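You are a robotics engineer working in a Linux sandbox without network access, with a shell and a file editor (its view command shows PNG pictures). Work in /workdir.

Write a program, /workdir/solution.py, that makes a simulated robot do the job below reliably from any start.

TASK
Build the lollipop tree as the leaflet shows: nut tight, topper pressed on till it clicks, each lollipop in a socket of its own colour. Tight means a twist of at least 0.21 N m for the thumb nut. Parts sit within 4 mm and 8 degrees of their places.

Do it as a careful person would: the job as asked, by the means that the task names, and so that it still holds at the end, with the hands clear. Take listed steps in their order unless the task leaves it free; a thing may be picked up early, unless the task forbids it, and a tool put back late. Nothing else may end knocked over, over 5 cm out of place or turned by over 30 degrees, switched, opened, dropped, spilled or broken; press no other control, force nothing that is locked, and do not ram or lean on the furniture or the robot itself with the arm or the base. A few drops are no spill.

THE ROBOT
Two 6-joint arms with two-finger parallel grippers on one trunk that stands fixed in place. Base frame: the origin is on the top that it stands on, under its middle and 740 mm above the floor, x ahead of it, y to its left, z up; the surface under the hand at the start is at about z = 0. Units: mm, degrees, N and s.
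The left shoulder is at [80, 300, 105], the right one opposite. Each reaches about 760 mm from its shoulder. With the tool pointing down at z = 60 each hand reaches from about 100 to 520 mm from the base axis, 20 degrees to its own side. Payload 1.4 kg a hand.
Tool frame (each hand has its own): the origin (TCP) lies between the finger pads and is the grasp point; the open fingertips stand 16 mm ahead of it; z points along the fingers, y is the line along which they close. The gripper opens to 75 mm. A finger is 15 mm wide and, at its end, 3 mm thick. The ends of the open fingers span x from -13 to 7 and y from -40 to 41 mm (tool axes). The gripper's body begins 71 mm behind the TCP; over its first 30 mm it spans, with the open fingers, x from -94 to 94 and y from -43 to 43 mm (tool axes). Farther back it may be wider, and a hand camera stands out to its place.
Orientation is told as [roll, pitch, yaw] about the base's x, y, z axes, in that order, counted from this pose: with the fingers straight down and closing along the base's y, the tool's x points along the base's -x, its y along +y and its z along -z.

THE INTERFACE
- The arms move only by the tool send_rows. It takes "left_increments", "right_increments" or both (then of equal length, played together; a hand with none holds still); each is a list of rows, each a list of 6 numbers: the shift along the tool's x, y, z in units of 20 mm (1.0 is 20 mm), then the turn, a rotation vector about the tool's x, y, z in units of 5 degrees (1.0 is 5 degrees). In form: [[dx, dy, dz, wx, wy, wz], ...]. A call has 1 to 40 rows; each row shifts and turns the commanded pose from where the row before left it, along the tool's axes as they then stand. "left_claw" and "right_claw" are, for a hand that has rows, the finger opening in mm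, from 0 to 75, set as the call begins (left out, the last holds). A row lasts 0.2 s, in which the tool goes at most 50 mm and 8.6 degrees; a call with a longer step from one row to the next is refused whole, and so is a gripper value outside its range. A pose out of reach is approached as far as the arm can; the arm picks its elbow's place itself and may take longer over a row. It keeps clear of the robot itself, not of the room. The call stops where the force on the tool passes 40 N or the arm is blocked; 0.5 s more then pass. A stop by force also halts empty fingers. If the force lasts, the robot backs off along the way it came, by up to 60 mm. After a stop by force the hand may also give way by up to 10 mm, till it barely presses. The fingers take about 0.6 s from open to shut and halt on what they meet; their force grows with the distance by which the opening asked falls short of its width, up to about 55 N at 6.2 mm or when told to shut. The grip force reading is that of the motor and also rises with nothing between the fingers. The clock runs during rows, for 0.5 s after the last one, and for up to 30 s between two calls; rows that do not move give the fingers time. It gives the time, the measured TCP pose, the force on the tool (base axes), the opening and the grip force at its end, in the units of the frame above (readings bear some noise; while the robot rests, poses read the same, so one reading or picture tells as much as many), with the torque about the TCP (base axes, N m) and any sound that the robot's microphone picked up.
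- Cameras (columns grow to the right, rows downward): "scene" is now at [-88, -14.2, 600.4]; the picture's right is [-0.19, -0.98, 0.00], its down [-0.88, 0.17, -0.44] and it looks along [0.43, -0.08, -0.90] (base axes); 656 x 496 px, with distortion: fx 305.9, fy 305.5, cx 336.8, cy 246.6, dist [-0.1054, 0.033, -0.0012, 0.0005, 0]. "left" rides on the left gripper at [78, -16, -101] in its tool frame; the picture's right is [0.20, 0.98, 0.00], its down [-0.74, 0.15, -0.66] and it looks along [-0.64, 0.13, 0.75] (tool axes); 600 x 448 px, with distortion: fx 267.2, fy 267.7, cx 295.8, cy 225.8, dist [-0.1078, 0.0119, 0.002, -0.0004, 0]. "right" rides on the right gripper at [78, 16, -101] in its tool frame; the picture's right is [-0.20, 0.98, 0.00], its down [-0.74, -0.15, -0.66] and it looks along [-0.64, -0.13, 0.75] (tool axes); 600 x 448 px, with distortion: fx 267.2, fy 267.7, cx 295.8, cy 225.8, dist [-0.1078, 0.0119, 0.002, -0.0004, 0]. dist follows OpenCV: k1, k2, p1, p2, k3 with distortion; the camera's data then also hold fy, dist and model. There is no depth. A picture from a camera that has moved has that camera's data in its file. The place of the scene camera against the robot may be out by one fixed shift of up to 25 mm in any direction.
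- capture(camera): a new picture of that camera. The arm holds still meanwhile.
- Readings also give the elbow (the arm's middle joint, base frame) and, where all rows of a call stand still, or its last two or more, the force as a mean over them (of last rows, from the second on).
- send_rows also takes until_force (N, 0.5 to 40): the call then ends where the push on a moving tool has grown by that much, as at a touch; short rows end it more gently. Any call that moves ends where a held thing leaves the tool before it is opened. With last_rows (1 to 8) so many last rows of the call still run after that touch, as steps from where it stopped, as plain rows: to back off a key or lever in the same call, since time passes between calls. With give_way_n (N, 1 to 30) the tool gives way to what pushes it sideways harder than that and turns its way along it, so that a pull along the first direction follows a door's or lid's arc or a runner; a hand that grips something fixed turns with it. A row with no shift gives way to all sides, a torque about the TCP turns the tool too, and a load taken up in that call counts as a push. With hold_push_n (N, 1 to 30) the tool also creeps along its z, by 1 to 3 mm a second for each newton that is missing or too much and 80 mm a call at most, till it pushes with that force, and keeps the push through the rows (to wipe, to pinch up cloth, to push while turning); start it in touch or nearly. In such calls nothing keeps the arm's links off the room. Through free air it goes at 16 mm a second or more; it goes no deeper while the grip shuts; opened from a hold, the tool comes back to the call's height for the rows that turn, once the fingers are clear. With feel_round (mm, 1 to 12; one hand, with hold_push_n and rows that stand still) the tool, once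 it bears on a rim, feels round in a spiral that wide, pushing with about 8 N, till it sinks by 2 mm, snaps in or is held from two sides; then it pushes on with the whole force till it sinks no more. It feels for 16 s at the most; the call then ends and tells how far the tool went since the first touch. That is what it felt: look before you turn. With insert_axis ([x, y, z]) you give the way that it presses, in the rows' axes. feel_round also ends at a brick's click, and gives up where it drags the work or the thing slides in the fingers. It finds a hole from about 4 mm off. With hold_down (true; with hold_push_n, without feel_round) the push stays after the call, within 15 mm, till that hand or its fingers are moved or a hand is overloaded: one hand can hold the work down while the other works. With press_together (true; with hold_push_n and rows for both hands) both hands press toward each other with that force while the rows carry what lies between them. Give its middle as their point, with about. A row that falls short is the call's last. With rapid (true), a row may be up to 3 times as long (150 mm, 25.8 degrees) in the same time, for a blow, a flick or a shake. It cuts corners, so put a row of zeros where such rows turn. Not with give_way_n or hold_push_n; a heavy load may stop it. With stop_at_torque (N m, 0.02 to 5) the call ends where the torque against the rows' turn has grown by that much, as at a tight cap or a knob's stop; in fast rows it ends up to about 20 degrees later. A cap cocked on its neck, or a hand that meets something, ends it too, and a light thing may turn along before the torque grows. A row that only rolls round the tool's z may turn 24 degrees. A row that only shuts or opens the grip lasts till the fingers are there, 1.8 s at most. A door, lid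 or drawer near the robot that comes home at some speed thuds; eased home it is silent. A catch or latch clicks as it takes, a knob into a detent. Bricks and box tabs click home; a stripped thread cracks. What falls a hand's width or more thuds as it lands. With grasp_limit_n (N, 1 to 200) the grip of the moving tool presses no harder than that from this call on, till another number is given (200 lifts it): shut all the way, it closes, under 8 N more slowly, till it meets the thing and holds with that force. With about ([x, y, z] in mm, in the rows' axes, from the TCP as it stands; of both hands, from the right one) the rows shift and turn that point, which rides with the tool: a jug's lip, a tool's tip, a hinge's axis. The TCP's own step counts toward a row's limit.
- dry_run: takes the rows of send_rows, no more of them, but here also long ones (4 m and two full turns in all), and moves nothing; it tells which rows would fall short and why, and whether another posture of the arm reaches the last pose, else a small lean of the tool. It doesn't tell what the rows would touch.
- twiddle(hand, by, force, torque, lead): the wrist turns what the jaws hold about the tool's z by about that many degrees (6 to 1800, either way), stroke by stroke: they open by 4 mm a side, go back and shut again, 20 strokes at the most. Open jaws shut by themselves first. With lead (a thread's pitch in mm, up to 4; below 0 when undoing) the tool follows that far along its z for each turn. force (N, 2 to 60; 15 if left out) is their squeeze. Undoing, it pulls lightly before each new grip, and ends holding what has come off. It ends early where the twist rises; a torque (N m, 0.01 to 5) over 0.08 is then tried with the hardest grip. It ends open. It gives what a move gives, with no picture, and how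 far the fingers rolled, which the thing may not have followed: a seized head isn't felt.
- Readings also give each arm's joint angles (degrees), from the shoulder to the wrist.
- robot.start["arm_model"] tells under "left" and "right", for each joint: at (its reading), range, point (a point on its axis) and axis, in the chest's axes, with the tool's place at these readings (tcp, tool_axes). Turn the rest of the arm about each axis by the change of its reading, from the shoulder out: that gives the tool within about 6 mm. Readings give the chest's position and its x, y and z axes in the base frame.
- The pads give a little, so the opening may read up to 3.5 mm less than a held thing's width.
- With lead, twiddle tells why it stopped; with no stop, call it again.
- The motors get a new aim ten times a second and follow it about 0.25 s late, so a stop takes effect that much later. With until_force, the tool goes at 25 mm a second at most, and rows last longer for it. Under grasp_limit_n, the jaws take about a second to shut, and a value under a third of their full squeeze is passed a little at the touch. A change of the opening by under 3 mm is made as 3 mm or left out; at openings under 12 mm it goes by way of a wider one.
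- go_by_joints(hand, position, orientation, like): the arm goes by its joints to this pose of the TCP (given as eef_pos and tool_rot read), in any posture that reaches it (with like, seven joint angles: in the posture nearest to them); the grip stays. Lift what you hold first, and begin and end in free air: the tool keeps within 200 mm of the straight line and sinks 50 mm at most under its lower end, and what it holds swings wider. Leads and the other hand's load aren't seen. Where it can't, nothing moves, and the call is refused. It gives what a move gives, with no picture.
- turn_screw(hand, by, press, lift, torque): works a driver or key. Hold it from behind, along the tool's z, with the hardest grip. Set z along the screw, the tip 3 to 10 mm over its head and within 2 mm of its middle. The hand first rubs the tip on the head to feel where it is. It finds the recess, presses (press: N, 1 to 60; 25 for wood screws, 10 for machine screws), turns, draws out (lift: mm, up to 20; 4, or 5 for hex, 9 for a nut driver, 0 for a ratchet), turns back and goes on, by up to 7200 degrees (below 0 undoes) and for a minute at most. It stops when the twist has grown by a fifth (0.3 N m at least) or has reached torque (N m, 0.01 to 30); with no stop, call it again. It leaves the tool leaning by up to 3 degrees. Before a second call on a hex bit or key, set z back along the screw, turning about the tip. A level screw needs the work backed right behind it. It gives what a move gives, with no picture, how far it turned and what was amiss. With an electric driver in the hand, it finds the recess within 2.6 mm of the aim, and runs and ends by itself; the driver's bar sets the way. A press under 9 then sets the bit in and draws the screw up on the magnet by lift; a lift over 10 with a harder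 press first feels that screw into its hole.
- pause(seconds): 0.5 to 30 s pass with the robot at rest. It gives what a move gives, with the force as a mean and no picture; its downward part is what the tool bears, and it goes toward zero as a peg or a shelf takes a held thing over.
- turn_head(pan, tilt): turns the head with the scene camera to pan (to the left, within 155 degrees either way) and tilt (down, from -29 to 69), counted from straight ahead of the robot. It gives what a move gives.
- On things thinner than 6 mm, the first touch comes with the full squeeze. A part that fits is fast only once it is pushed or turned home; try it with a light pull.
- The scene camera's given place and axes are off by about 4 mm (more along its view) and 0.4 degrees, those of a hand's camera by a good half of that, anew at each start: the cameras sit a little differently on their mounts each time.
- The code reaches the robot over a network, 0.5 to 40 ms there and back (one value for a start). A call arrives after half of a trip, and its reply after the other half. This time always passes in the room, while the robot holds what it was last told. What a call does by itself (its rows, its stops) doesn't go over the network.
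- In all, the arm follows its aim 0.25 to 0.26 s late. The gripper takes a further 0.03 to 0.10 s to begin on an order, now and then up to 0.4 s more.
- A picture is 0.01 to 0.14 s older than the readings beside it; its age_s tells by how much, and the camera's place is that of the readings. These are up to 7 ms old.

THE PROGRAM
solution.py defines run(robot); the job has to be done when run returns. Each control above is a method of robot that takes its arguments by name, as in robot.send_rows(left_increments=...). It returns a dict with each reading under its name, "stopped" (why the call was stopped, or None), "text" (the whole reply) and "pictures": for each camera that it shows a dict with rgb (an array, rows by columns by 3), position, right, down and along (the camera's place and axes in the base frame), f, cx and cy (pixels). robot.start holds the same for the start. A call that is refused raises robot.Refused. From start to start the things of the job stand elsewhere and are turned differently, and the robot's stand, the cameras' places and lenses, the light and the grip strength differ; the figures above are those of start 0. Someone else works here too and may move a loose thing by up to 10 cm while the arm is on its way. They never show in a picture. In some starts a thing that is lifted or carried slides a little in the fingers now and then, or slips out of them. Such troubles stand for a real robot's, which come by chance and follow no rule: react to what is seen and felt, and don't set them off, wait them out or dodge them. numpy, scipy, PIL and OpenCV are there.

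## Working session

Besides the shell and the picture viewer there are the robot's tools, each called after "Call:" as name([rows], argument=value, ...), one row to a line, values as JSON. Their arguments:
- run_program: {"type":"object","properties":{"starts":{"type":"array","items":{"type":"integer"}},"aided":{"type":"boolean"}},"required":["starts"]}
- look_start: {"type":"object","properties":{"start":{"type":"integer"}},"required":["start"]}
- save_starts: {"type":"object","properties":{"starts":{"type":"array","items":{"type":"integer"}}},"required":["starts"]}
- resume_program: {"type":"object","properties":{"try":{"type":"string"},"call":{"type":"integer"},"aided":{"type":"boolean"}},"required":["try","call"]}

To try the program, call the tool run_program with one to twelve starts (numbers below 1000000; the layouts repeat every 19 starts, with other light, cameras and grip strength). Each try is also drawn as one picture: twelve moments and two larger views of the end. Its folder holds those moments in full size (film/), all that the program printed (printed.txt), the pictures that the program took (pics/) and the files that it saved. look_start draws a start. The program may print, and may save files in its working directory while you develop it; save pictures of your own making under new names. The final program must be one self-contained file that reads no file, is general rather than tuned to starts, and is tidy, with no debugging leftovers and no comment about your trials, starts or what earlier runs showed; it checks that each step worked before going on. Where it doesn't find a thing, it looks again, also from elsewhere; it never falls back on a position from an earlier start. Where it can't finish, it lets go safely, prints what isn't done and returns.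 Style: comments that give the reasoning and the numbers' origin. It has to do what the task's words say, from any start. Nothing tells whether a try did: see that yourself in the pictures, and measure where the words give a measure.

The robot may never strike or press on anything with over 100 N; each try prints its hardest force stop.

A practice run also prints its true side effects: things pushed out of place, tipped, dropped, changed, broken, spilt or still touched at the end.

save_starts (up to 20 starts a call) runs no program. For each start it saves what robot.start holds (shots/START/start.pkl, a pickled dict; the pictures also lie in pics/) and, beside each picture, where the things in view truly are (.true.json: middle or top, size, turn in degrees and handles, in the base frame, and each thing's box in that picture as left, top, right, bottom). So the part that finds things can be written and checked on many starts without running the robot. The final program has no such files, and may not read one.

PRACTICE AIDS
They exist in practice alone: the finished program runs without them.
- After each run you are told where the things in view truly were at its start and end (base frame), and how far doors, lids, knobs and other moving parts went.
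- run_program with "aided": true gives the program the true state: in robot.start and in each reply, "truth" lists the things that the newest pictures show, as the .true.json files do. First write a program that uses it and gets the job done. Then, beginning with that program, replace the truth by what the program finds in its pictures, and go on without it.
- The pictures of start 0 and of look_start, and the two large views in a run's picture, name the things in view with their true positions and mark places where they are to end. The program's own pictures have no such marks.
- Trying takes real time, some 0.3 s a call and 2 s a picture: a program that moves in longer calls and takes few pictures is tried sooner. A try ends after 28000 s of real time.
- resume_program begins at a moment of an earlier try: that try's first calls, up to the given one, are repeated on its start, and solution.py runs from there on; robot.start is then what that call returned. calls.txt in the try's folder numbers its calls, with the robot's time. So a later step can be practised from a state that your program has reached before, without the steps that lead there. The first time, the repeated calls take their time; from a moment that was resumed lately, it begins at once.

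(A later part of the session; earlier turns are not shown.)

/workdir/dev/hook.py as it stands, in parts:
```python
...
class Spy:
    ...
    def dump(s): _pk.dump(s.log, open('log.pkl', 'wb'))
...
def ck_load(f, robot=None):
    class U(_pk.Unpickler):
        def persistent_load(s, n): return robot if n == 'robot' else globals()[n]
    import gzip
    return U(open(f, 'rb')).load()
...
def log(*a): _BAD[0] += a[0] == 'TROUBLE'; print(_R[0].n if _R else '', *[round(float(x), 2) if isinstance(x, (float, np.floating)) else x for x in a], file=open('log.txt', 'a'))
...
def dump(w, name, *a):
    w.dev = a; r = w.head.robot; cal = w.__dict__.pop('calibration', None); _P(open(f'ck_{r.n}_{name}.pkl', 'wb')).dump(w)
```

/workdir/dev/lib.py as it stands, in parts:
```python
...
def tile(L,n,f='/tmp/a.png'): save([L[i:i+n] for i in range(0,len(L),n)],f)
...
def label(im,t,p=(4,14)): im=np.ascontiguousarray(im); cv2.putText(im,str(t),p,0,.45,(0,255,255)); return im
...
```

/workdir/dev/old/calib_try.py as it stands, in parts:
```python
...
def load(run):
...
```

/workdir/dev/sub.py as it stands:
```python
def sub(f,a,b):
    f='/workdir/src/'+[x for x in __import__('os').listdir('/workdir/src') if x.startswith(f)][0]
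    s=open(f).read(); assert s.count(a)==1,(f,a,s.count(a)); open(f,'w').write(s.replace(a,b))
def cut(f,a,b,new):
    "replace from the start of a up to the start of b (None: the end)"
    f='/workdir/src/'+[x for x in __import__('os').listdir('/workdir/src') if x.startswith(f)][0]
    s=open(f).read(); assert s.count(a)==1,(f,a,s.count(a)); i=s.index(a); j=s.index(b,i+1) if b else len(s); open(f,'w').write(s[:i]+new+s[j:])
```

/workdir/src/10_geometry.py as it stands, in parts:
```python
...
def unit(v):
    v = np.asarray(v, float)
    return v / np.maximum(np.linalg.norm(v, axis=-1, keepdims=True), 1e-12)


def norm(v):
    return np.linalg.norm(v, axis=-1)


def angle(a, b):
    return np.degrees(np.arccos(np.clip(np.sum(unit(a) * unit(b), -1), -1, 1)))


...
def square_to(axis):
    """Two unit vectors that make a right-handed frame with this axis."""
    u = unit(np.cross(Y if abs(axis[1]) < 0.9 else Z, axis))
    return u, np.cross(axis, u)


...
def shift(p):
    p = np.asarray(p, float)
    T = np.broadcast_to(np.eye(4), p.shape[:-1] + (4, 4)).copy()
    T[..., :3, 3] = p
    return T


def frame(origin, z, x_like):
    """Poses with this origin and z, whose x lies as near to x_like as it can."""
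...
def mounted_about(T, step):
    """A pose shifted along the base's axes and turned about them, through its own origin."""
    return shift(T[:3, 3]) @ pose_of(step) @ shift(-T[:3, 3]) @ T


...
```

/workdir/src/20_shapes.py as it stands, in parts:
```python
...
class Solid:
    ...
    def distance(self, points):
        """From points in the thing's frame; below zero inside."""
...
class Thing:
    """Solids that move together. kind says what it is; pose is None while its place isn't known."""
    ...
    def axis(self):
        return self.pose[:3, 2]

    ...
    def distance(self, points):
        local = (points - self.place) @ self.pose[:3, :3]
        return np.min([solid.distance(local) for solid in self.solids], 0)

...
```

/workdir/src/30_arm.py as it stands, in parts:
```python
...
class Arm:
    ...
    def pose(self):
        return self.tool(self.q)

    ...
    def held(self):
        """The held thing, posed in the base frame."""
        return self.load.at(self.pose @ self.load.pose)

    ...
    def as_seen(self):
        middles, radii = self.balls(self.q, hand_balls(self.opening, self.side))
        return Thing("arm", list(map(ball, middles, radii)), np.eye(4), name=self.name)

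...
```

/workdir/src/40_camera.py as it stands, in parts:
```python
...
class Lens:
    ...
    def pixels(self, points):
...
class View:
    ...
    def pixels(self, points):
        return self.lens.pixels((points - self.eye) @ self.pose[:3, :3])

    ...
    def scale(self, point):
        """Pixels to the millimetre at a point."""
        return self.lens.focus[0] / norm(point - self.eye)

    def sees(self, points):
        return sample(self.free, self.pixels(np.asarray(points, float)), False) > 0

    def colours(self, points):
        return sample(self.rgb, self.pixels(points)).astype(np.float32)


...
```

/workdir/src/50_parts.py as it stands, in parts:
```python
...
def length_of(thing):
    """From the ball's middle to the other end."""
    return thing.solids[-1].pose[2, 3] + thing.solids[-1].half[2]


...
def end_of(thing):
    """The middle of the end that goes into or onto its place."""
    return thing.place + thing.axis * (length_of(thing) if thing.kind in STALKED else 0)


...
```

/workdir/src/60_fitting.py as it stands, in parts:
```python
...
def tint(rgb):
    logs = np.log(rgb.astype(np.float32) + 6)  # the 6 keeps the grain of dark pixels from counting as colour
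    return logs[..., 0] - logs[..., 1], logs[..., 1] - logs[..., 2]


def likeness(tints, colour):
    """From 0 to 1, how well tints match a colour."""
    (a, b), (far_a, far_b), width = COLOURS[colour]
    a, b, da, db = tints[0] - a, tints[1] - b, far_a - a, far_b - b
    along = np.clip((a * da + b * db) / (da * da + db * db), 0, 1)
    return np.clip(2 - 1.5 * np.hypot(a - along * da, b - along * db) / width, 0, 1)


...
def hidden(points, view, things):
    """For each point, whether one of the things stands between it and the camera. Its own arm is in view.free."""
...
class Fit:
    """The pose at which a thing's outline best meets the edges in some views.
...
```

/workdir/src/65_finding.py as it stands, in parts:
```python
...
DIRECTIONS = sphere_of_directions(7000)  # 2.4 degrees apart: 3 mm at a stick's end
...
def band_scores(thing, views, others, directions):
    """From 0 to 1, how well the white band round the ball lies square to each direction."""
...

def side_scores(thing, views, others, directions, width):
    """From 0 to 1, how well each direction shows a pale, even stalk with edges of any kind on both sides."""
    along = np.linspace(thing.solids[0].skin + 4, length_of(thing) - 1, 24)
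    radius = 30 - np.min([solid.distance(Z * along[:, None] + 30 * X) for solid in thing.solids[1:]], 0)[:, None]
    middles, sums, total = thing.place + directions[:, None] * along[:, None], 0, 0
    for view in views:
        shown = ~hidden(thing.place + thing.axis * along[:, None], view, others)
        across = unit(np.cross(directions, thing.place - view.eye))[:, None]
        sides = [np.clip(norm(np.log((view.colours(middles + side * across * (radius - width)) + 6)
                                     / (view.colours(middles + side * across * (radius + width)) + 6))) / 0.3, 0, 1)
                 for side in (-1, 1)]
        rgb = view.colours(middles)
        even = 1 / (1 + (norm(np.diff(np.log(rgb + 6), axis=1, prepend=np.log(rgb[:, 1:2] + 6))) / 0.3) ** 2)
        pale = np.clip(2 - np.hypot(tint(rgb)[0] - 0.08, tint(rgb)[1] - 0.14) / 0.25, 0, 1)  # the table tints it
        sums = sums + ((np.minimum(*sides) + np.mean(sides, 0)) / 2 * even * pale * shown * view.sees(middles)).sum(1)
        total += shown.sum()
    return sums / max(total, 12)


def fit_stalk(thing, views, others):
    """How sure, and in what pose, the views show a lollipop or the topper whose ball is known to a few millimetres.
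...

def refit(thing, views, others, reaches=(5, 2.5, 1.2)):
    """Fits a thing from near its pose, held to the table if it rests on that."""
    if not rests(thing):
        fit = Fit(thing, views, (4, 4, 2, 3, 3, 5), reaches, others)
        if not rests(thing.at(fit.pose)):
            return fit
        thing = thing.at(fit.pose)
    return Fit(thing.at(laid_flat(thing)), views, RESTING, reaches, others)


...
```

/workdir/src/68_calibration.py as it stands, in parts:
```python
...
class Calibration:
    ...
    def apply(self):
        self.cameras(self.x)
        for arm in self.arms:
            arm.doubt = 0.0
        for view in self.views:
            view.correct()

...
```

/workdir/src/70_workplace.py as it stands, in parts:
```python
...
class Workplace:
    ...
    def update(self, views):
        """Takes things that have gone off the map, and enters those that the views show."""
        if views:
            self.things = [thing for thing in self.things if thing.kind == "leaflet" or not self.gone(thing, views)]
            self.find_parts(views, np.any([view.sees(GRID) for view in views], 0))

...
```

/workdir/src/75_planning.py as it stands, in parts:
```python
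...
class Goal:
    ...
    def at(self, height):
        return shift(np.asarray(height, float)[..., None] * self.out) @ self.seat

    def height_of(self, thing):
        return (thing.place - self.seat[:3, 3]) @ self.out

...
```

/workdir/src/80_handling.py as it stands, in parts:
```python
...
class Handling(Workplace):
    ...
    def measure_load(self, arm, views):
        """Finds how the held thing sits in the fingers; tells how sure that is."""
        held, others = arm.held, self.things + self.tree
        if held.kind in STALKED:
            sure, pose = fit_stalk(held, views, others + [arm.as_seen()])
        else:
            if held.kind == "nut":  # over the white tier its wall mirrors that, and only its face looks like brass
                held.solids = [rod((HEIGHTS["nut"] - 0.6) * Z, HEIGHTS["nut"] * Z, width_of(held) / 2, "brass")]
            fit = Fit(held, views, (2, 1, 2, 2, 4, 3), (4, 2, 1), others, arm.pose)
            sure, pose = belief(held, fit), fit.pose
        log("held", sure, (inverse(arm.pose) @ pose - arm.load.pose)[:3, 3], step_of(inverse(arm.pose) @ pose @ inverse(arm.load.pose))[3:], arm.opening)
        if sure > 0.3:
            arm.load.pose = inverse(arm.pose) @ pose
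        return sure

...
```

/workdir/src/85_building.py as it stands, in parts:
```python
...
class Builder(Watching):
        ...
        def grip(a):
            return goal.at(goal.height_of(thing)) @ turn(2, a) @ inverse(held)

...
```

```bash
cd /workdir; cat > /tmp/t5r.py <<'E'
import pickle,numpy as np
R=sorted(pickle.load(open('/tmp/r5_0.pkl','rb'))+pickle.load(open('/tmp/r5_1.pkl','rb')),key=lambda r:(r[0].split('/')[0],int(r[0].split('ck_')[1].split('_')[0])))
e=np.array([r[3] for r in R]); print(len(R),'med',np.median(e),[(t,int((e>t).sum())) for t in(1,2,3,6,12)],'time',np.mean([r[-1] for r in R]))
for r in R:
    if r[3]>2 or r[5]<0.3: print(r[0][4:-9],r[1][:3],r[2],'err %.1f sure %.2f h %.0f minper %.2f bmax %.2f b %.2f ang %.0f'%(r[3],r[5],r[6],r[7],r[8],r[9],r[10]))
E
python /tmp/t5r.py
```

```text
291 med 0.42105581293043026 [(1, 71), (2, 46), (3, 41), (6, 25), (12, 18)] time 0.5940459126869018
start2/ck_568 lol 2 err 2.6 sure 0.57 h -0 minper 0.38 bmax 0.87 b 0.84 ang 5
start2/ck_624 lol 2 err 3.6 sure 0.62 h 31 minper 0.55 bmax 0.83 b 0.81 ang 6
start2/ck_687 lol 2 err 9.1 sure 0.41 h 2 minper 0.27 bmax 0.88 b 0.82 ang 9
start2/ck_929 lol 2 err 31.4 sure 0.62 h -0 minper 0.28 bmax 0.87 b 0.73 ang 22
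start2/ck_980 lol 2 err 27.2 sure 0.75 h 24 minper 0.12 bmax 0.88 b 0.76 ang 20
start2/ck_986 lol 2 err 5.8 sure 0.67 h 29 minper 0.17 bmax 0.87 b 0.87 ang 5
start2/ck_1030 lol 2 err 19.6 sure 0.40 h 30 minper 0.22 bmax 0.85 b 0.80 ang 16
start2/ck_1036 lol 2 err 24.0 sure 0.46 h 24 minper 0.20 bmax 0.86 b 0.76 ang 14
start2/ck_1101 lol 2 err 26.5 sure 0.60 h 35 minper 0.22 bmax 0.83 b 0.73 ang 18
start2/ck_1266 lol 2 err 23.0 sure 0.47 h -0 minper 0.26 bmax 0.84 b 0.74 ang 19
start2/ck_1308 lol 2 err 2.8 sure 0.60 h 26 minper 0.53 bmax 0.80 b 0.80 ang 3
start3/ck_725 lol 2 err 10.8 sure 0.40 h 0 minper 0.26 bmax 0.86 b 0.82 ang 6
start3/ck_1257 lol 2 err 31.9 sure 0.59 h 0 minper 0.13 bmax 0.62 b 0.47 ang 28
start3/ck_1317 lol 2 err 9.1 sure 0.65 h 34 minper 0.40 bmax 0.79 b 0.71 ang 11
start3/ck_1337 lol 2 err 9.8 sure 0.42 h -1 minper 0.30 bmax 0.85 b 0.83 ang 6
start3/ck_1395 lol 2 err 16.9 sure 0.33 h 2 minper 0.27 bmax 0.85 b 0.67 ang 14
start4/ck_494 top 2 err 3.9 sure 0.55 h 19 minper 0.38 bmax 0.85 b 0.81 ang 4
start4/ck_754 lol 2 err 32.5 sure 0.48 h 1 minper 0.27 bmax 0.88 b 0.80 ang 18
start4/ck_829 lol 2 err 75.4 sure 0.59 h 35 minper 0.13 bmax 0.53 b 0.44 ang 16
start4/ck_835 lol 2 err 62.5 sure 0.60 h 24 minper 0.08 bmax 0.56 b 0.55 ang 2
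start4/ck_841 lol 2 err 87.2 sure 0.67 h 26 minper 0.19 bmax 0.53 b 0.46 ang 20
start4/ck_849 lol 2 err 82.9 sure 0.44 h 1 minper 0.10 bmax 0.73 b 0.67 ang 15
start4/ck_949 lol 2 err 18.6 sure 0.36 h 2 minper 0.17 bmax 0.87 b 0.78 ang 17
start4/ck_1175 lol 2 err 6.5 sure 0.65 h 35 minper 0.56 bmax 0.87 b 0.86 ang 4
start4/ck_1181 lol 2 err 5.4 sure 0.59 h 26 minper 0.57 bmax 0.87 b 0.86 ang 8
start4/ck_1187 lol 2 err 4.5 sure 0.68 h 25 minper 0.53 bmax 0.86 b 0.86 ang 4
start6/ck_763 lol 2 err 95.6 sure 0.23 h -1 minper 0.15 bmax 0.44 b 0.41 ang 7
start6/ck_785 lol 2 err 10.3 sure 0.51 h 0 minper 0.09 bmax 0.68 b 0.66 ang 6
start6/ck_812 lol 2 err 2.1 sure 0.63 h 24 minper 0.52 bmax 0.85 b 0.85 ang 2
start6/ck_879 lol 2 err 5.4 sure 0.67 h 25 minper 0.49 bmax 0.86 b 0.86 ang 4
start6/ck_883 lol 2 err 4.1 sure 0.70 h 25 minper 0.64 bmax 0.86 b 0.86 ang 3
start6/ck_893 lol 2 err 3.6 sure 0.69 h 1 minper 0.63 bmax 0.86 b 0.86 ang 3
start7/ck_556 lol 2 err 2.5 sure 0.72 h 32 minper 0.52 bmax 0.85 b 0.84 ang 4
start7/ck_559 lol 2 err 3.3 sure 0.74 h 25 minper 0.50 bmax 0.87 b 0.86 ang 4
start7/ck_571 lol 2 err 2.0 sure 0.56 h 32 minper 0.40 bmax 0.77 b 0.77 ang 4
start7/ck_576 lol 2 err 3.0 sure 0.65 h 24 minper 0.49 bmax 0.75 b 0.75 ang 3
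start7/ck_582 lol 2 err 3.6 sure 0.57 h 25 minper 0.49 bmax 0.77 b 0.77 ang 2
start7/ck_792 lol 2 err 4.7 sure 0.62 h 2 minper 0.39 bmax 0.82 b 0.78 ang 5
start7/ck_978 lol 2 err 4.2 sure 0.53 h 26 minper 0.03 bmax 0.86 b 0.86 ang 3
start7/ck_984 lol 2 err 5.1 sure 0.54 h 29 minper 0.16 bmax 0.85 b 0.85 ang 4
start7/ck_1006 lol 2 err 4.1 sure 0.67 h 20 minper 0.01 bmax 0.86 b 0.85 ang 4
start7/ck_1010 lol 2 err 7.5 sure 0.45 h -0 minper 0.33 bmax 0.81 b 0.79 ang 16
start7/ck_1127 lol 2 err 4.1 sure 0.45 h 26 minper 0.30 bmax 0.82 b 0.79 ang 11
start9/ck_566 top 2 err 12.8 sure 0.67 h 21 minper 0.44 bmax 0.85 b 0.82 ang 6
start9/ck_572 top 2 err 15.8 sure 0.75 h 14 minper 0.45 bmax 0.86 b 0.85 ang 1
start9/ck_578 top 2 err 15.8 sure 0.76 h 11 minper 0.43 bmax 0.85 b 0.85 ang 2
```

```bash
cd /workdir; cat > /tmp/v1.py <<'E'
exec(open('/workdir/dev/lib.py').read())
rng=np.random.default_rng(0)
def crop(v,t,ts,size=300,text=''):
    c=t.place+t.axis*length_of(t)*0.5; u=v.pixels(c); s=size/2/(60*v.scale(c))
    im=cv2.warpAffine(v.rgb,np.array([[s,0,size/2-s*u[0]],[0,s,size/2-s*u[1]]]),(size,size),flags=cv2.INTER_CUBIC)
    for k,col in zip(ts,[(255,255,0),(0,255,255),(255,0,255)]):
        for a in (0,25,50,length_of(k)):
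            p=(v.pixels(k.place+k.axis*a)-u)*s+size/2; cv2.circle(im,tuple(p.round().astype(int).tolist()),2,col,-1)
    return label(im,text)
if __name__=='__main__':
  L=[]
  for name in sys.argv[1:]:
    f='/workdir/runs/030_'+name+'_over.pkl'
    w=ck_load(f); arm,goal,watchers=w.dev; views=[a.last_view for a in watchers if a]; held=arm.held; others=w.things+w.tree+[arm.as_seen()]
    sn,pn=fit_stalk(held,views,others); t=held.at(pn)
    print(name,sn,norm(end_of(t)-end_of(held)),[(float(side_scores(x,[v],others,x.axis[None],0.6)[0]).__round__(2)) for x in(held,t) for v in views])
    L+=[crop(v,held,[held,t],text=name) for v in views]
  tile(L,4)
E
python /tmp/v1.py start2/ck_929 start2/ck_980 start2/ck_1030 start2/ck_1101 start2/ck_1266 start3/ck_1317 start4/ck_1175 start6/ck_879
```

```text
start2/ck_929 0.5624675482511521 0.6455988865352975 [0.32, 0.55, 0.32, 0.54]
start2/ck_980 0.7249466950959489 1.4727223495912551 [0.01, 0.64, 0.01, 0.66]
start2/ck_1030 0.4017402299245199 19.51680673261601 [0.03, 0.22, 0.21, 0.26]
start2/ck_1101 0.5767768647935656 0.2741808277749718 [0.3, 0.47, 0.3, 0.51]
start2/ck_1266 0.5152224824355972 0.30156513049866984 [0.44, 0.46, 0.44, 0.46]
start3/ck_1317 0.636359719435374 9.621861531784402 [0.62, 0.09, 0.59, 0.38]
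start4/ck_1175 0.5974025974025974 0.1318254848885784 [0.63, 0.57, 0.65, 0.57]
start6/ck_879 0.6537530266343826 5.309932288763057 [0.15, 0.66, 0.5, 0.66]
```

View /tmp/a.png

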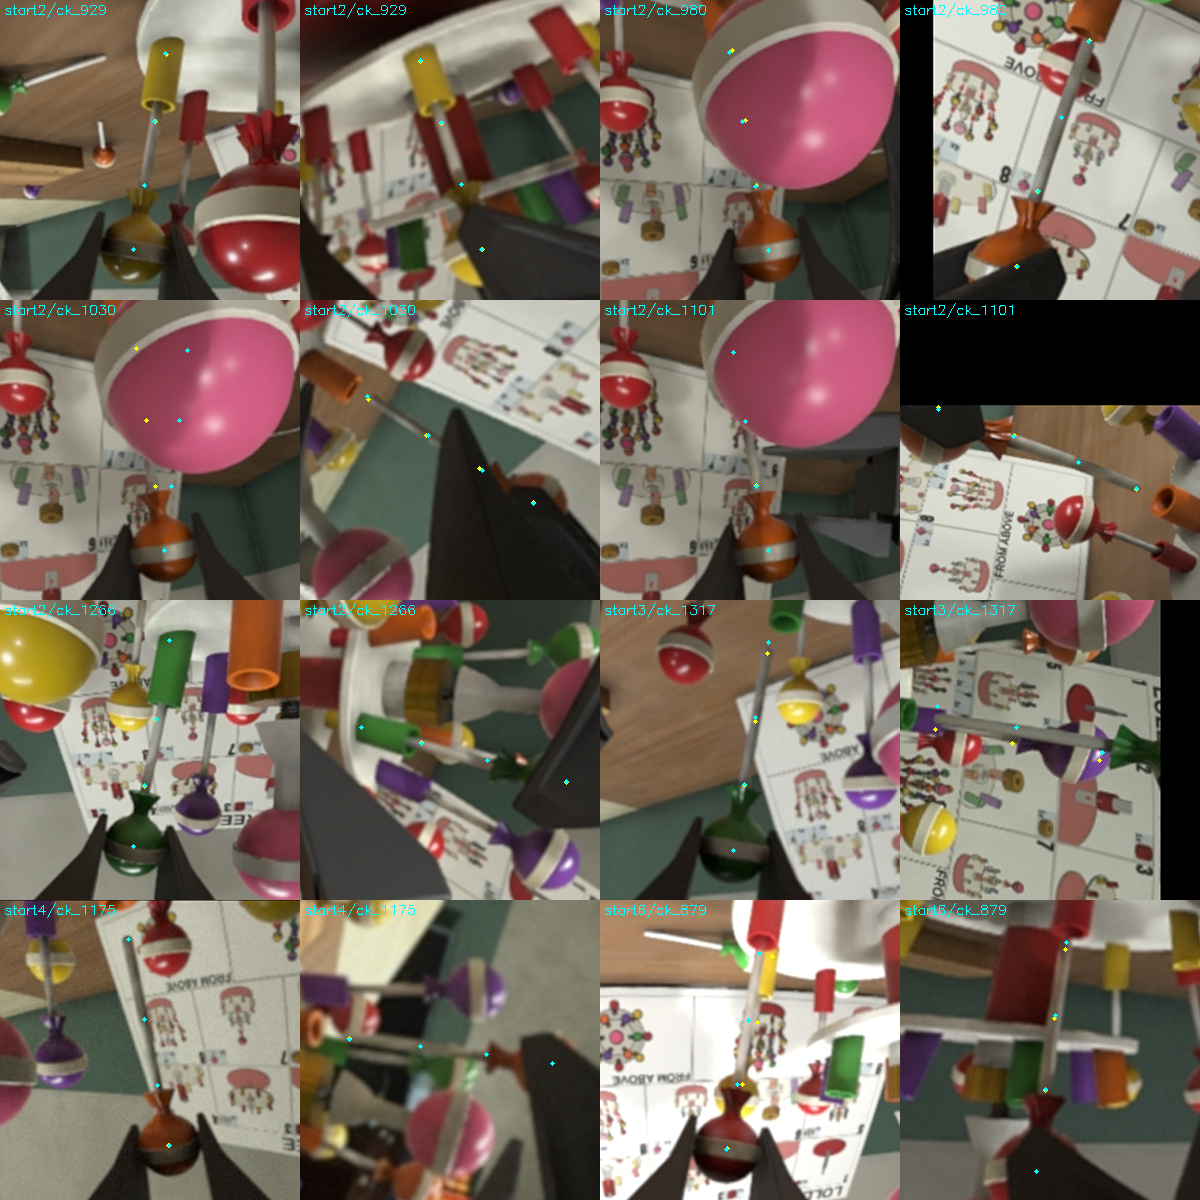

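```bash
cd /workdir; cat dev/sub.py; cat > /tmp/e1.py <<'E'
exec(open('/workdir/dev/sub.py').read())
cut('65','def side_scores(','def refit(','''def side_scores(thing, view, others, swings, width):
    """How well the stalk shows if it is swung about the line of sight by each of these angles, and at how many points.

    It is even along its length and has edges, of any kind, on both sides; they are read this far to
    either side. Its upper end may lie up to 2 mm beside the ball's middle, which isn't known better.
    """
    along = np.linspace(thing.solids[0].skin + 3, length_of(thing) - 1, 24)[:, None]
    distances = np.array([solid.distance(Z * along + 30 * X) for solid in thing.solids[1:]])
    radius, white = 30 - distances.min(0)[:, None], np.array([solid.colour == "white" for solid in thing.solids[1:]])[distances.argmin(0)]
    shown, sight = ~hidden(thing.place + thing.axis * along, view, others), unit(thing.place - view.eye)
    axes = Rotation.from_rotvec(sight * swings[:, None], degrees=True).apply(thing.axis)[:, None]
    across, beside = unit(np.cross(sight, axes)), np.arange(-2, 3.0)[:, None]
    middles = thing.place + axes * along + across * (1 - along / length_of(thing)) * beside[..., None, None]
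    sides = [np.clip(norm(np.log((view.colours(middles + side * across * (radius - width)) + 6)
                                 / (view.colours(middles + side * across * (radius + width)) + 6))) / 0.3, 0, 1)
             for side in (-1, 1)]
    rgb = view.colours(middles)
    even = 1 / (1 + (norm(np.diff(np.log(rgb + 6), axis=-2, prepend=np.log(rgb[..., :1, :] + 6))) / 0.3) ** 2)
    pale = np.clip(2 - np.hypot(tint(rgb)[0] - 0.08, tint(rgb)[1] - 0.14) / 0.25, 0, 1)  # the table tints it
    look = np.where(white, even * pale, PAR['twist'] * likeness(tint(rgb), thing.colour))
    scores = ((np.minimum(*sides) + np.mean(sides, 0)) / 2 * look * shown * view.sees(middles)).sum(-1)
    return (scores - PAR['off'] * beside**2).max(0), (shown & view.sees(thing.place + thing.axis * along)).sum()


def fit_stalk(thing, views, others, grip=0 * Y):
    """How sure, and in what pose, the views show a lollipop or the topper whose ball is known to a few millimetres.

    On the tree a white stalk shows against white, lighter or darker. So the ball is placed by its
    colour, and the stalk is then swung about it till both its sides lie on edges. The band is too
    coarse to measure by, but keeps the stalk off the edges of other things. What the views leave
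    open stays as it was known; in a hand, the stalk hardly swings toward the line of the grip.
    """
    loose = 3 if len(views) > 1 else 1.5  # one view tells the ball's distance badly
    fit = Fit(Thing("ball", thing.solids[:1], thing.pose), views, (loose, loose, loose, 1, 1, 1), (6, 2.5, 1.2), others)
    thing, known, best_band = thing.at(shift(fit.pose[:3, 3] - thing.place) @ thing.pose), thing.axis, 0
    for step, n, width in ((2.0, 40, 1.2), (0.8, 12, 1.2), (0.2, 9, 0.6)):  # degrees, steps to either side, mm
        turns = step * (np.indices((2 * n + 1,) * 2).reshape(2, -1).T - n) @ np.array(square_to(thing.axis))
        directions, sides, points = Rotation.from_rotvec(turns, degrees=True).apply(thing.axis), 0, 0
        for view in views:
            flat = np.cross(unit(thing.place - view.eye), np.r_[[thing.axis], directions])
            swings = angle(flat[0], flat[1:]) * np.sign(directions @ flat[0])
            tried = np.linspace(swings.min(), swings.max(), 6 * n + 1)
            scores, count = side_scores(thing, view, others, tried, width)
            sides, points = sides + np.interp(swings, tried, ndimage.maximum_filter1d(scores, 3 if step > 1 else 1)), points + count
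        bands = band_scores(thing, views, others, directions)
        best_band = max(best_band, bands.max())
        evidence = sides + PAR['band'] * np.minimum(bands - best_band + PAR['dead'], 0)
        scores = (evidence - PAR['prior'] * np.log1p((angle(directions, known) / 2) ** 2)
                  - PAR['side'] * np.log1p(((directions - known) @ grip / 0.04) ** 2))
        weights = np.maximum(scores - scores.max() + 0.5, 0) * (angle(directions, directions[scores.argmax()]) < 2)
        thing.pose = frame(thing.place, weights @ directions, thing.pose[:3, 0])
    return min(fit.quality / 0.7, 1.3 * evidence[scores.argmax()] / max(points, 12)), thing.pose


PAR = dict(twist=1, off=0.3, band=60, dead=0.04, prior=0.6, side=1.0)


''')
sub('80','sure, pose = fit_stalk(held, views, others + [arm.as_seen()])','sure, pose = fit_stalk(held, views, others + [arm.as_seen()], arm.pose[:3, 1])')
E
python /tmp/e1.py
cat > /tmp/t5.py <<'E'
exec(open('/workdir/dev/lib.py').read())
R=[]
F=sorted(glob.glob('/workdir/runs/030_*/ck_*_over.pkl'),key=lambda f:(f.split('/')[3],int(f.split('ck_')[1].split('_')[0])))
part=int(sys.argv[1]); PAR.update(eval('dict(%s)'%(sys.argv[2] if len(sys.argv)>2 else '')))
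for i,f in list(enumerate(F))[part::2]:
    rng=np.random.default_rng(i)
    w=ck_load(f); arm,goal,watchers=w.dev; views=[a.last_view for a in watchers if a]; held=arm.held; others=w.things+w.tree+[arm.as_seen()]
    p0=mounted_about(held.pose,np.r_[rng.normal(size=3)*0.8,arm.pose[:3,1]*rng.normal()*6+rng.normal(size=3)])
    t0=time.time(); sn,pn=fit_stalk(held.at(p0),views,others,arm.pose[:3,1]); dt=time.time()-t0
    t=held.at(pn); b=band_scores(t,views,others,DIRECTIONS); d=DIRECTIONS[b.argmax()]
    per=[(lambda s,n:s[0]/max(n,6))(*side_scores(t,v,others,np.zeros(1),0.6)) for v in views]
    R.append((f[14:],held.kind,len(views),norm(end_of(t)-end_of(held)),(p0,pn),sn,goal.height_of(held),min(per),b.max(),band_scores(t,views,others,t.axis[None])[0],min(angle(d,t.axis),angle(-d,t.axis)),dt))
pickle.dump(R,open(f'/tmp/r5_{part}.pkl','wb'))
E
python /tmp/t5.py 0 & python /tmp/t5.py 1; wait; python /tmp/t5r.py
```

```text
def sub(f,a,b):
    f='/workdir/src/'+[x for x in __import__('os').listdir('/workdir/src') if x.startswith(f)][0]
    s=open(f).read(); assert s.count(a)==1,(f,a,s.count(a)); open(f,'w').write(s.replace(a,b))
def cut(f,a,b,new):
    "replace from the start of a up to the start of b (None: the end)"
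    f='/workdir/src/'+[x for x in __import__('os').listdir('/workdir/src') if x.startswith(f)][0]
    s=open(f).read(); assert s.count(a)==1,(f,a,s.count(a)); i=s.index(a); j=s.index(b,i+1) if b else len(s); open(f,'w').write(s[:i]+new+s[j:])
291 med 0.5421579461728436 [(1, 68), (2, 33), (3, 21), (6, 13), (12, 10)] time 0.5511445892635489
start2/ck_624 lol 2 err 2.8 sure 0.55 h 31 minper 0.71 bmax 0.84 b 0.83 ang 6
start2/ck_762 lol 2 err 2.1 sure 0.87 h 24 minper 0.58 bmax 0.75 b 0.74 ang 3
start2/ck_794 lol 2 err 2.1 sure 0.60 h 26 minper 0.38 bmax 0.85 b 0.84 ang 3
start2/ck_1030 lol 2 err 2.8 sure 0.68 h 30 minper 0.43 bmax 0.85 b 0.85 ang 1
start2/ck_1266 lol 2 err 10.5 sure 0.49 h -0 minper 0.29 bmax 0.84 b 0.79 ang 9
start2/ck_1308 lol 2 err 3.0 sure 0.59 h 26 minper 0.55 bmax 0.80 b 0.80 ang 1
start3/ck_1317 lol 2 err 5.8 sure 0.64 h 34 minper 0.38 bmax 0.79 b 0.73 ang 12
start4/ck_494 top 2 err 3.8 sure 0.56 h 19 minper 0.38 bmax 0.85 b 0.81 ang 4
start4/ck_829 lol 2 err 49.1 sure 0.75 h 35 minper 0.31 bmax 0.54 b 0.50 ang 6
start4/ck_835 lol 2 err 54.6 sure 0.68 h 24 minper 0.28 bmax 0.56 b 0.51 ang 7
start4/ck_841 lol 2 err 85.8 sure 0.57 h 26 minper 0.23 bmax 0.53 b 0.46 ang 18
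start4/ck_849 lol 2 err 47.3 sure 0.34 h 1 minper 0.20 bmax 0.78 b 0.66 ang 51
start4/ck_949 lol 2 err 12.5 sure 0.37 h 2 minper 0.21 bmax 0.87 b 0.84 ang 13
start4/ck_1076 lol 2 err 7.9 sure 0.47 h 0 minper 0.28 bmax 0.85 b 0.82 ang 8
start4/ck_1195 lol 2 err 2.3 sure 0.48 h 1 minper 0.43 bmax 0.86 b 0.86 ang 5
start6/ck_763 lol 2 err 97.7 sure 0.09 h -1 minper 0.00 bmax 0.43 b 0.41 ang 7
start6/ck_785 lol 2 err 2.4 sure 0.75 h 0 minper 0.00 bmax 0.68 b 0.66 ang 6
start6/ck_812 lol 2 err 2.6 sure 0.57 h 24 minper 0.64 bmax 0.85 b 0.85 ang 2
start6/ck_818 lol 2 err 2.2 sure 0.64 h 25 minper 0.66 bmax 0.86 b 0.86 ang 1
start6/ck_879 lol 2 err 5.4 sure 0.69 h 25 minper 0.56 bmax 0.86 b 0.86 ang 1
start6/ck_883 lol 2 err 4.1 sure 0.65 h 25 minper 0.72 bmax 0.86 b 0.86 ang 0
start6/ck_893 lol 2 err 3.9 sure 0.69 h 1 minper 0.71 bmax 0.86 b 0.86 ang 3
start7/ck_559 lol 2 err 3.1 sure 0.71 h 25 minper 0.57 bmax 0.87 b 0.86 ang 4
start7/ck_565 lol 2 err 8.3 sure 0.54 h 3 minper 0.50 bmax 0.87 b 0.87 ang 2
start7/ck_576 lol 2 err 2.6 sure 0.87 h 24 minper 0.51 bmax 0.75 b 0.74 ang 3
start7/ck_582 lol 2 err 3.7 sure 0.85 h 25 minper 0.51 bmax 0.77 b 0.77 ang 2
start7/ck_792 lol 2 err 5.1 sure 0.60 h 2 minper 0.27 bmax 0.81 b 0.79 ang 5
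start7/ck_1122 lol 2 err 2.2 sure 0.59 h 33 minper 0.00 bmax 0.87 b 0.87 ang 13
start7/ck_1127 lol 2 err 2.5 sure 0.32 h 26 minper 0.23 bmax 0.82 b 0.77 ang 19
start9/ck_566 top 2 err 12.9 sure 0.65 h 21 minper 0.44 bmax 0.85 b 0.83 ang 6
start9/ck_572 top 2 err 14.9 sure 0.75 h 14 minper 0.40 bmax 0.86 b 0.85 ang 2
start9/ck_578 top 2 err 16.1 sure 0.75 h 11 minper 0.45 bmax 0.85 b 0.85 ang 3
start9/ck_586 top 2 err 14.1 sure 0.78 h 0 minper 0.52 bmax 0.85 b 0.84 ang 4
```

```bash
cd /workdir; cat > /tmp/v2.py <<'E'
__name__='x'; exec(open('/tmp/v1.py').read())
R={r[0][4:-9]:r for r in pickle.load(open('/tmp/r5_0.pkl','rb'))+pickle.load(open('/tmp/r5_1.pkl','rb'))}; L=[]
for name in sys.argv[1:]:
    w=ck_load('/workdir/runs/030_'+name+'_over.pkl'); arm,goal,watchers=w.dev; views=[a.last_view for a in watchers if a]; held=arm.held
    p0,pn=R[name][4]; L+=[crop(v,held,[held,held.at(pn)],text=name) for v in views]
tile(L,4)
E
python /tmp/v2.py start2/ck_624 start2/ck_1266 start2/ck_1308 start4/ck_949 start4/ck_1076 start7/ck_559 start7/ck_565 start7/ck_582
```

```text
(no output)
```

View /tmp/a.png

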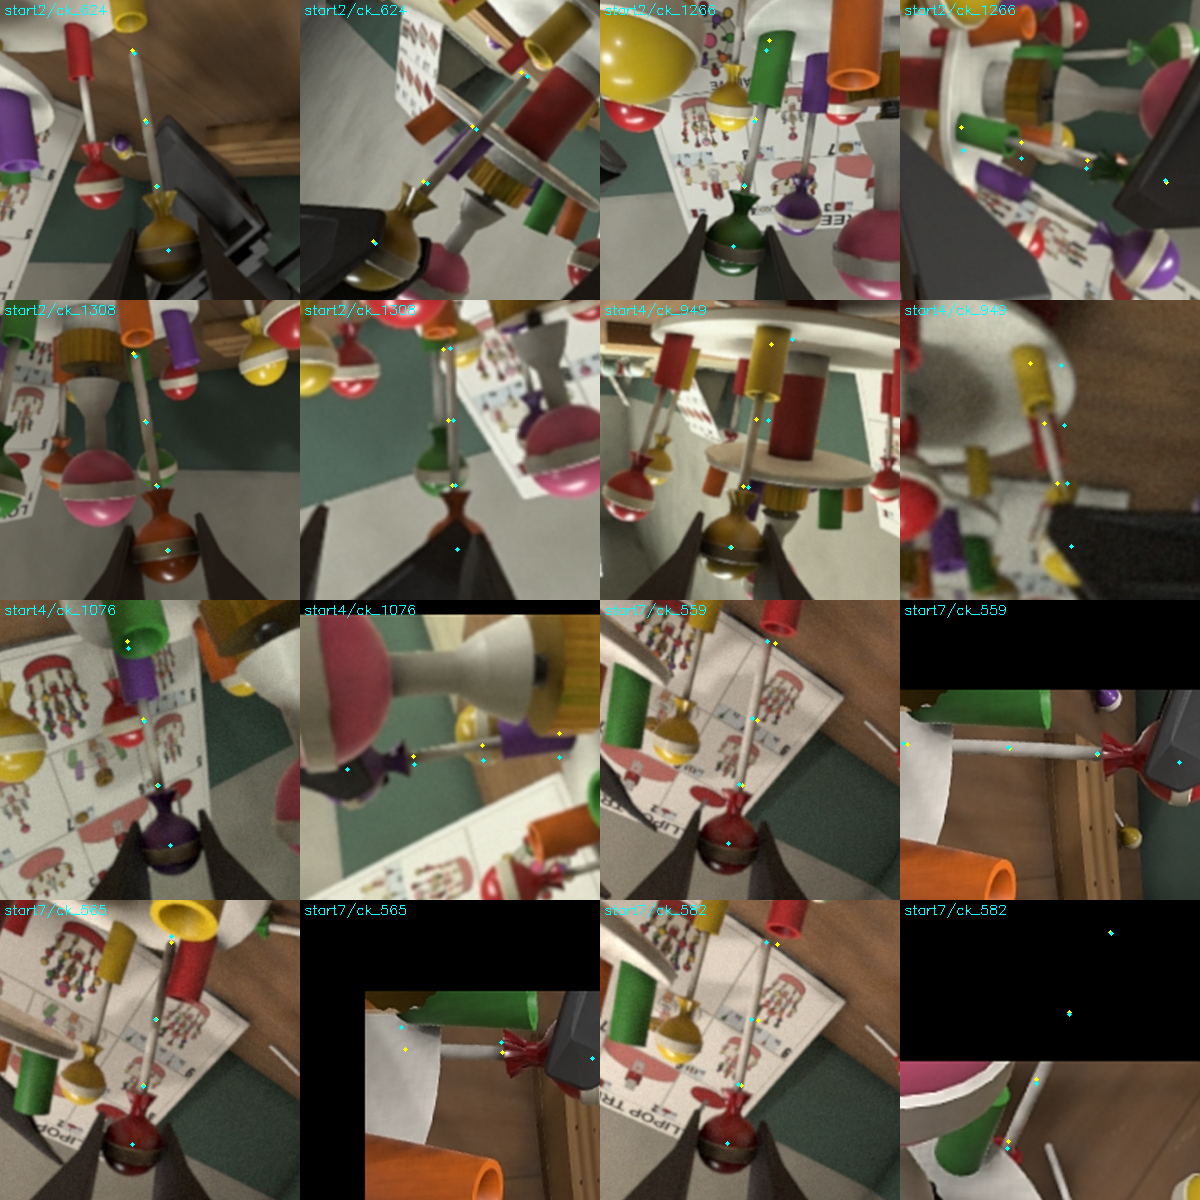

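```bash
cd /workdir; sed -i 's/arm.pose\[:3,1\]\*rng.normal()\*6+/arm.pose[:3,1]*rng.normal()*(6 if goal.height_of(held)>10 else 1.5)+/' /tmp/t5.py; python /tmp/t5.py 0 prior=1.0 & python /tmp/t5.py 1 prior=1.0; wait; python /tmp/t5r.py;  python /tmp/v2.py start3/ck_1317 start4/ck_829 start4/ck_841 start4/ck_849 start6/ck_763 start7/ck_1127 start7/ck_792 start6/ck_812
```

```text
291 med 0.5803855884100463 [(1, 81), (2, 32), (3, 19), (6, 10), (12, 9)] time 0.5395269230059332
start2/ck_624 lol 2 err 2.9 sure 0.55 h 31 minper 0.72 bmax 0.84 b 0.83 ang 6
start2/ck_687 lol 2 err 2.1 sure 0.73 h 2 minper 0.51 bmax 0.88 b 0.87 ang 5
start2/ck_762 lol 2 err 2.1 sure 0.87 h 24 minper 0.58 bmax 0.75 b 0.74 ang 3
start2/ck_794 lol 2 err 2.5 sure 0.61 h 26 minper 0.37 bmax 0.85 b 0.84 ang 4
start2/ck_1030 lol 2 err 2.8 sure 0.67 h 30 minper 0.43 bmax 0.85 b 0.85 ang 1
start2/ck_1308 lol 2 err 3.0 sure 0.59 h 26 minper 0.55 bmax 0.80 b 0.80 ang 1
start3/ck_1257 lol 2 err 2.1 sure 0.34 h 0 minper 0.03 bmax 0.63 b 0.56 ang 6
start3/ck_1317 lol 2 err 5.9 sure 0.64 h 34 minper 0.37 bmax 0.79 b 0.73 ang 12
start4/ck_494 top 2 err 3.8 sure 0.56 h 19 minper 0.38 bmax 0.85 b 0.81 ang 4
start4/ck_829 lol 2 err 54.3 sure 0.76 h 35 minper 0.22 bmax 0.54 b 0.53 ang 3
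start4/ck_835 lol 2 err 54.6 sure 0.68 h 24 minper 0.28 bmax 0.56 b 0.51 ang 7
start4/ck_841 lol 2 err 85.8 sure 0.57 h 26 minper 0.22 bmax 0.53 b 0.46 ang 18
start4/ck_849 lol 2 err 47.5 sure 0.37 h 1 minper 0.24 bmax 0.77 b 0.66 ang 42
start4/ck_1195 lol 2 err 2.6 sure 0.56 h 1 minper 0.39 bmax 0.86 b 0.86 ang 5
start6/ck_763 lol 2 err 96.3 sure 0.44 h -1 minper 0.27 bmax 0.43 b 0.40 ang 7
start6/ck_812 lol 2 err 2.3 sure 0.57 h 24 minper 0.63 bmax 0.85 b 0.85 ang 2
start6/ck_818 lol 2 err 2.3 sure 0.64 h 25 minper 0.66 bmax 0.86 b 0.86 ang 1
start6/ck_879 lol 2 err 5.3 sure 0.69 h 25 minper 0.56 bmax 0.86 b 0.86 ang 1
start6/ck_883 lol 2 err 4.1 sure 0.65 h 25 minper 0.71 bmax 0.86 b 0.86 ang 0
start6/ck_893 lol 2 err 3.9 sure 0.70 h 1 minper 0.72 bmax 0.86 b 0.86 ang 3
start7/ck_521 lol 2 err 2.9 sure 0.77 h 33 minper 0.57 bmax 0.88 b 0.88 ang 2
start7/ck_559 lol 2 err 3.1 sure 0.71 h 25 minper 0.57 bmax 0.87 b 0.86 ang 4
start7/ck_565 lol 2 err 7.7 sure 0.51 h 3 minper 0.50 bmax 0.87 b 0.87 ang 3
start7/ck_576 lol 2 err 2.6 sure 0.87 h 24 minper 0.51 bmax 0.75 b 0.74 ang 3
start7/ck_582 lol 2 err 3.5 sure 0.84 h 25 minper 0.52 bmax 0.77 b 0.76 ang 2
start7/ck_792 lol 2 err 4.9 sure 0.59 h 2 minper 0.27 bmax 0.81 b 0.78 ang 5
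start7/ck_1122 lol 2 err 2.3 sure 0.59 h 33 minper 0.00 bmax 0.87 b 0.87 ang 13
start7/ck_1127 lol 2 err 2.5 sure 0.32 h 26 minper 0.23 bmax 0.82 b 0.77 ang 19
start9/ck_566 top 2 err 12.9 sure 0.66 h 21 minper 0.44 bmax 0.85 b 0.83 ang 6
start9/ck_572 top 2 err 14.4 sure 0.75 h 14 minper 0.43 bmax 0.86 b 0.84 ang 2
start9/ck_578 top 2 err 16.0 sure 0.75 h 11 minper 0.44 bmax 0.85 b 0.85 ang 2
start9/ck_586 top 2 err 14.1 sure 0.78 h 0 minper 0.52 bmax 0.85 b 0.84 ang 4
```

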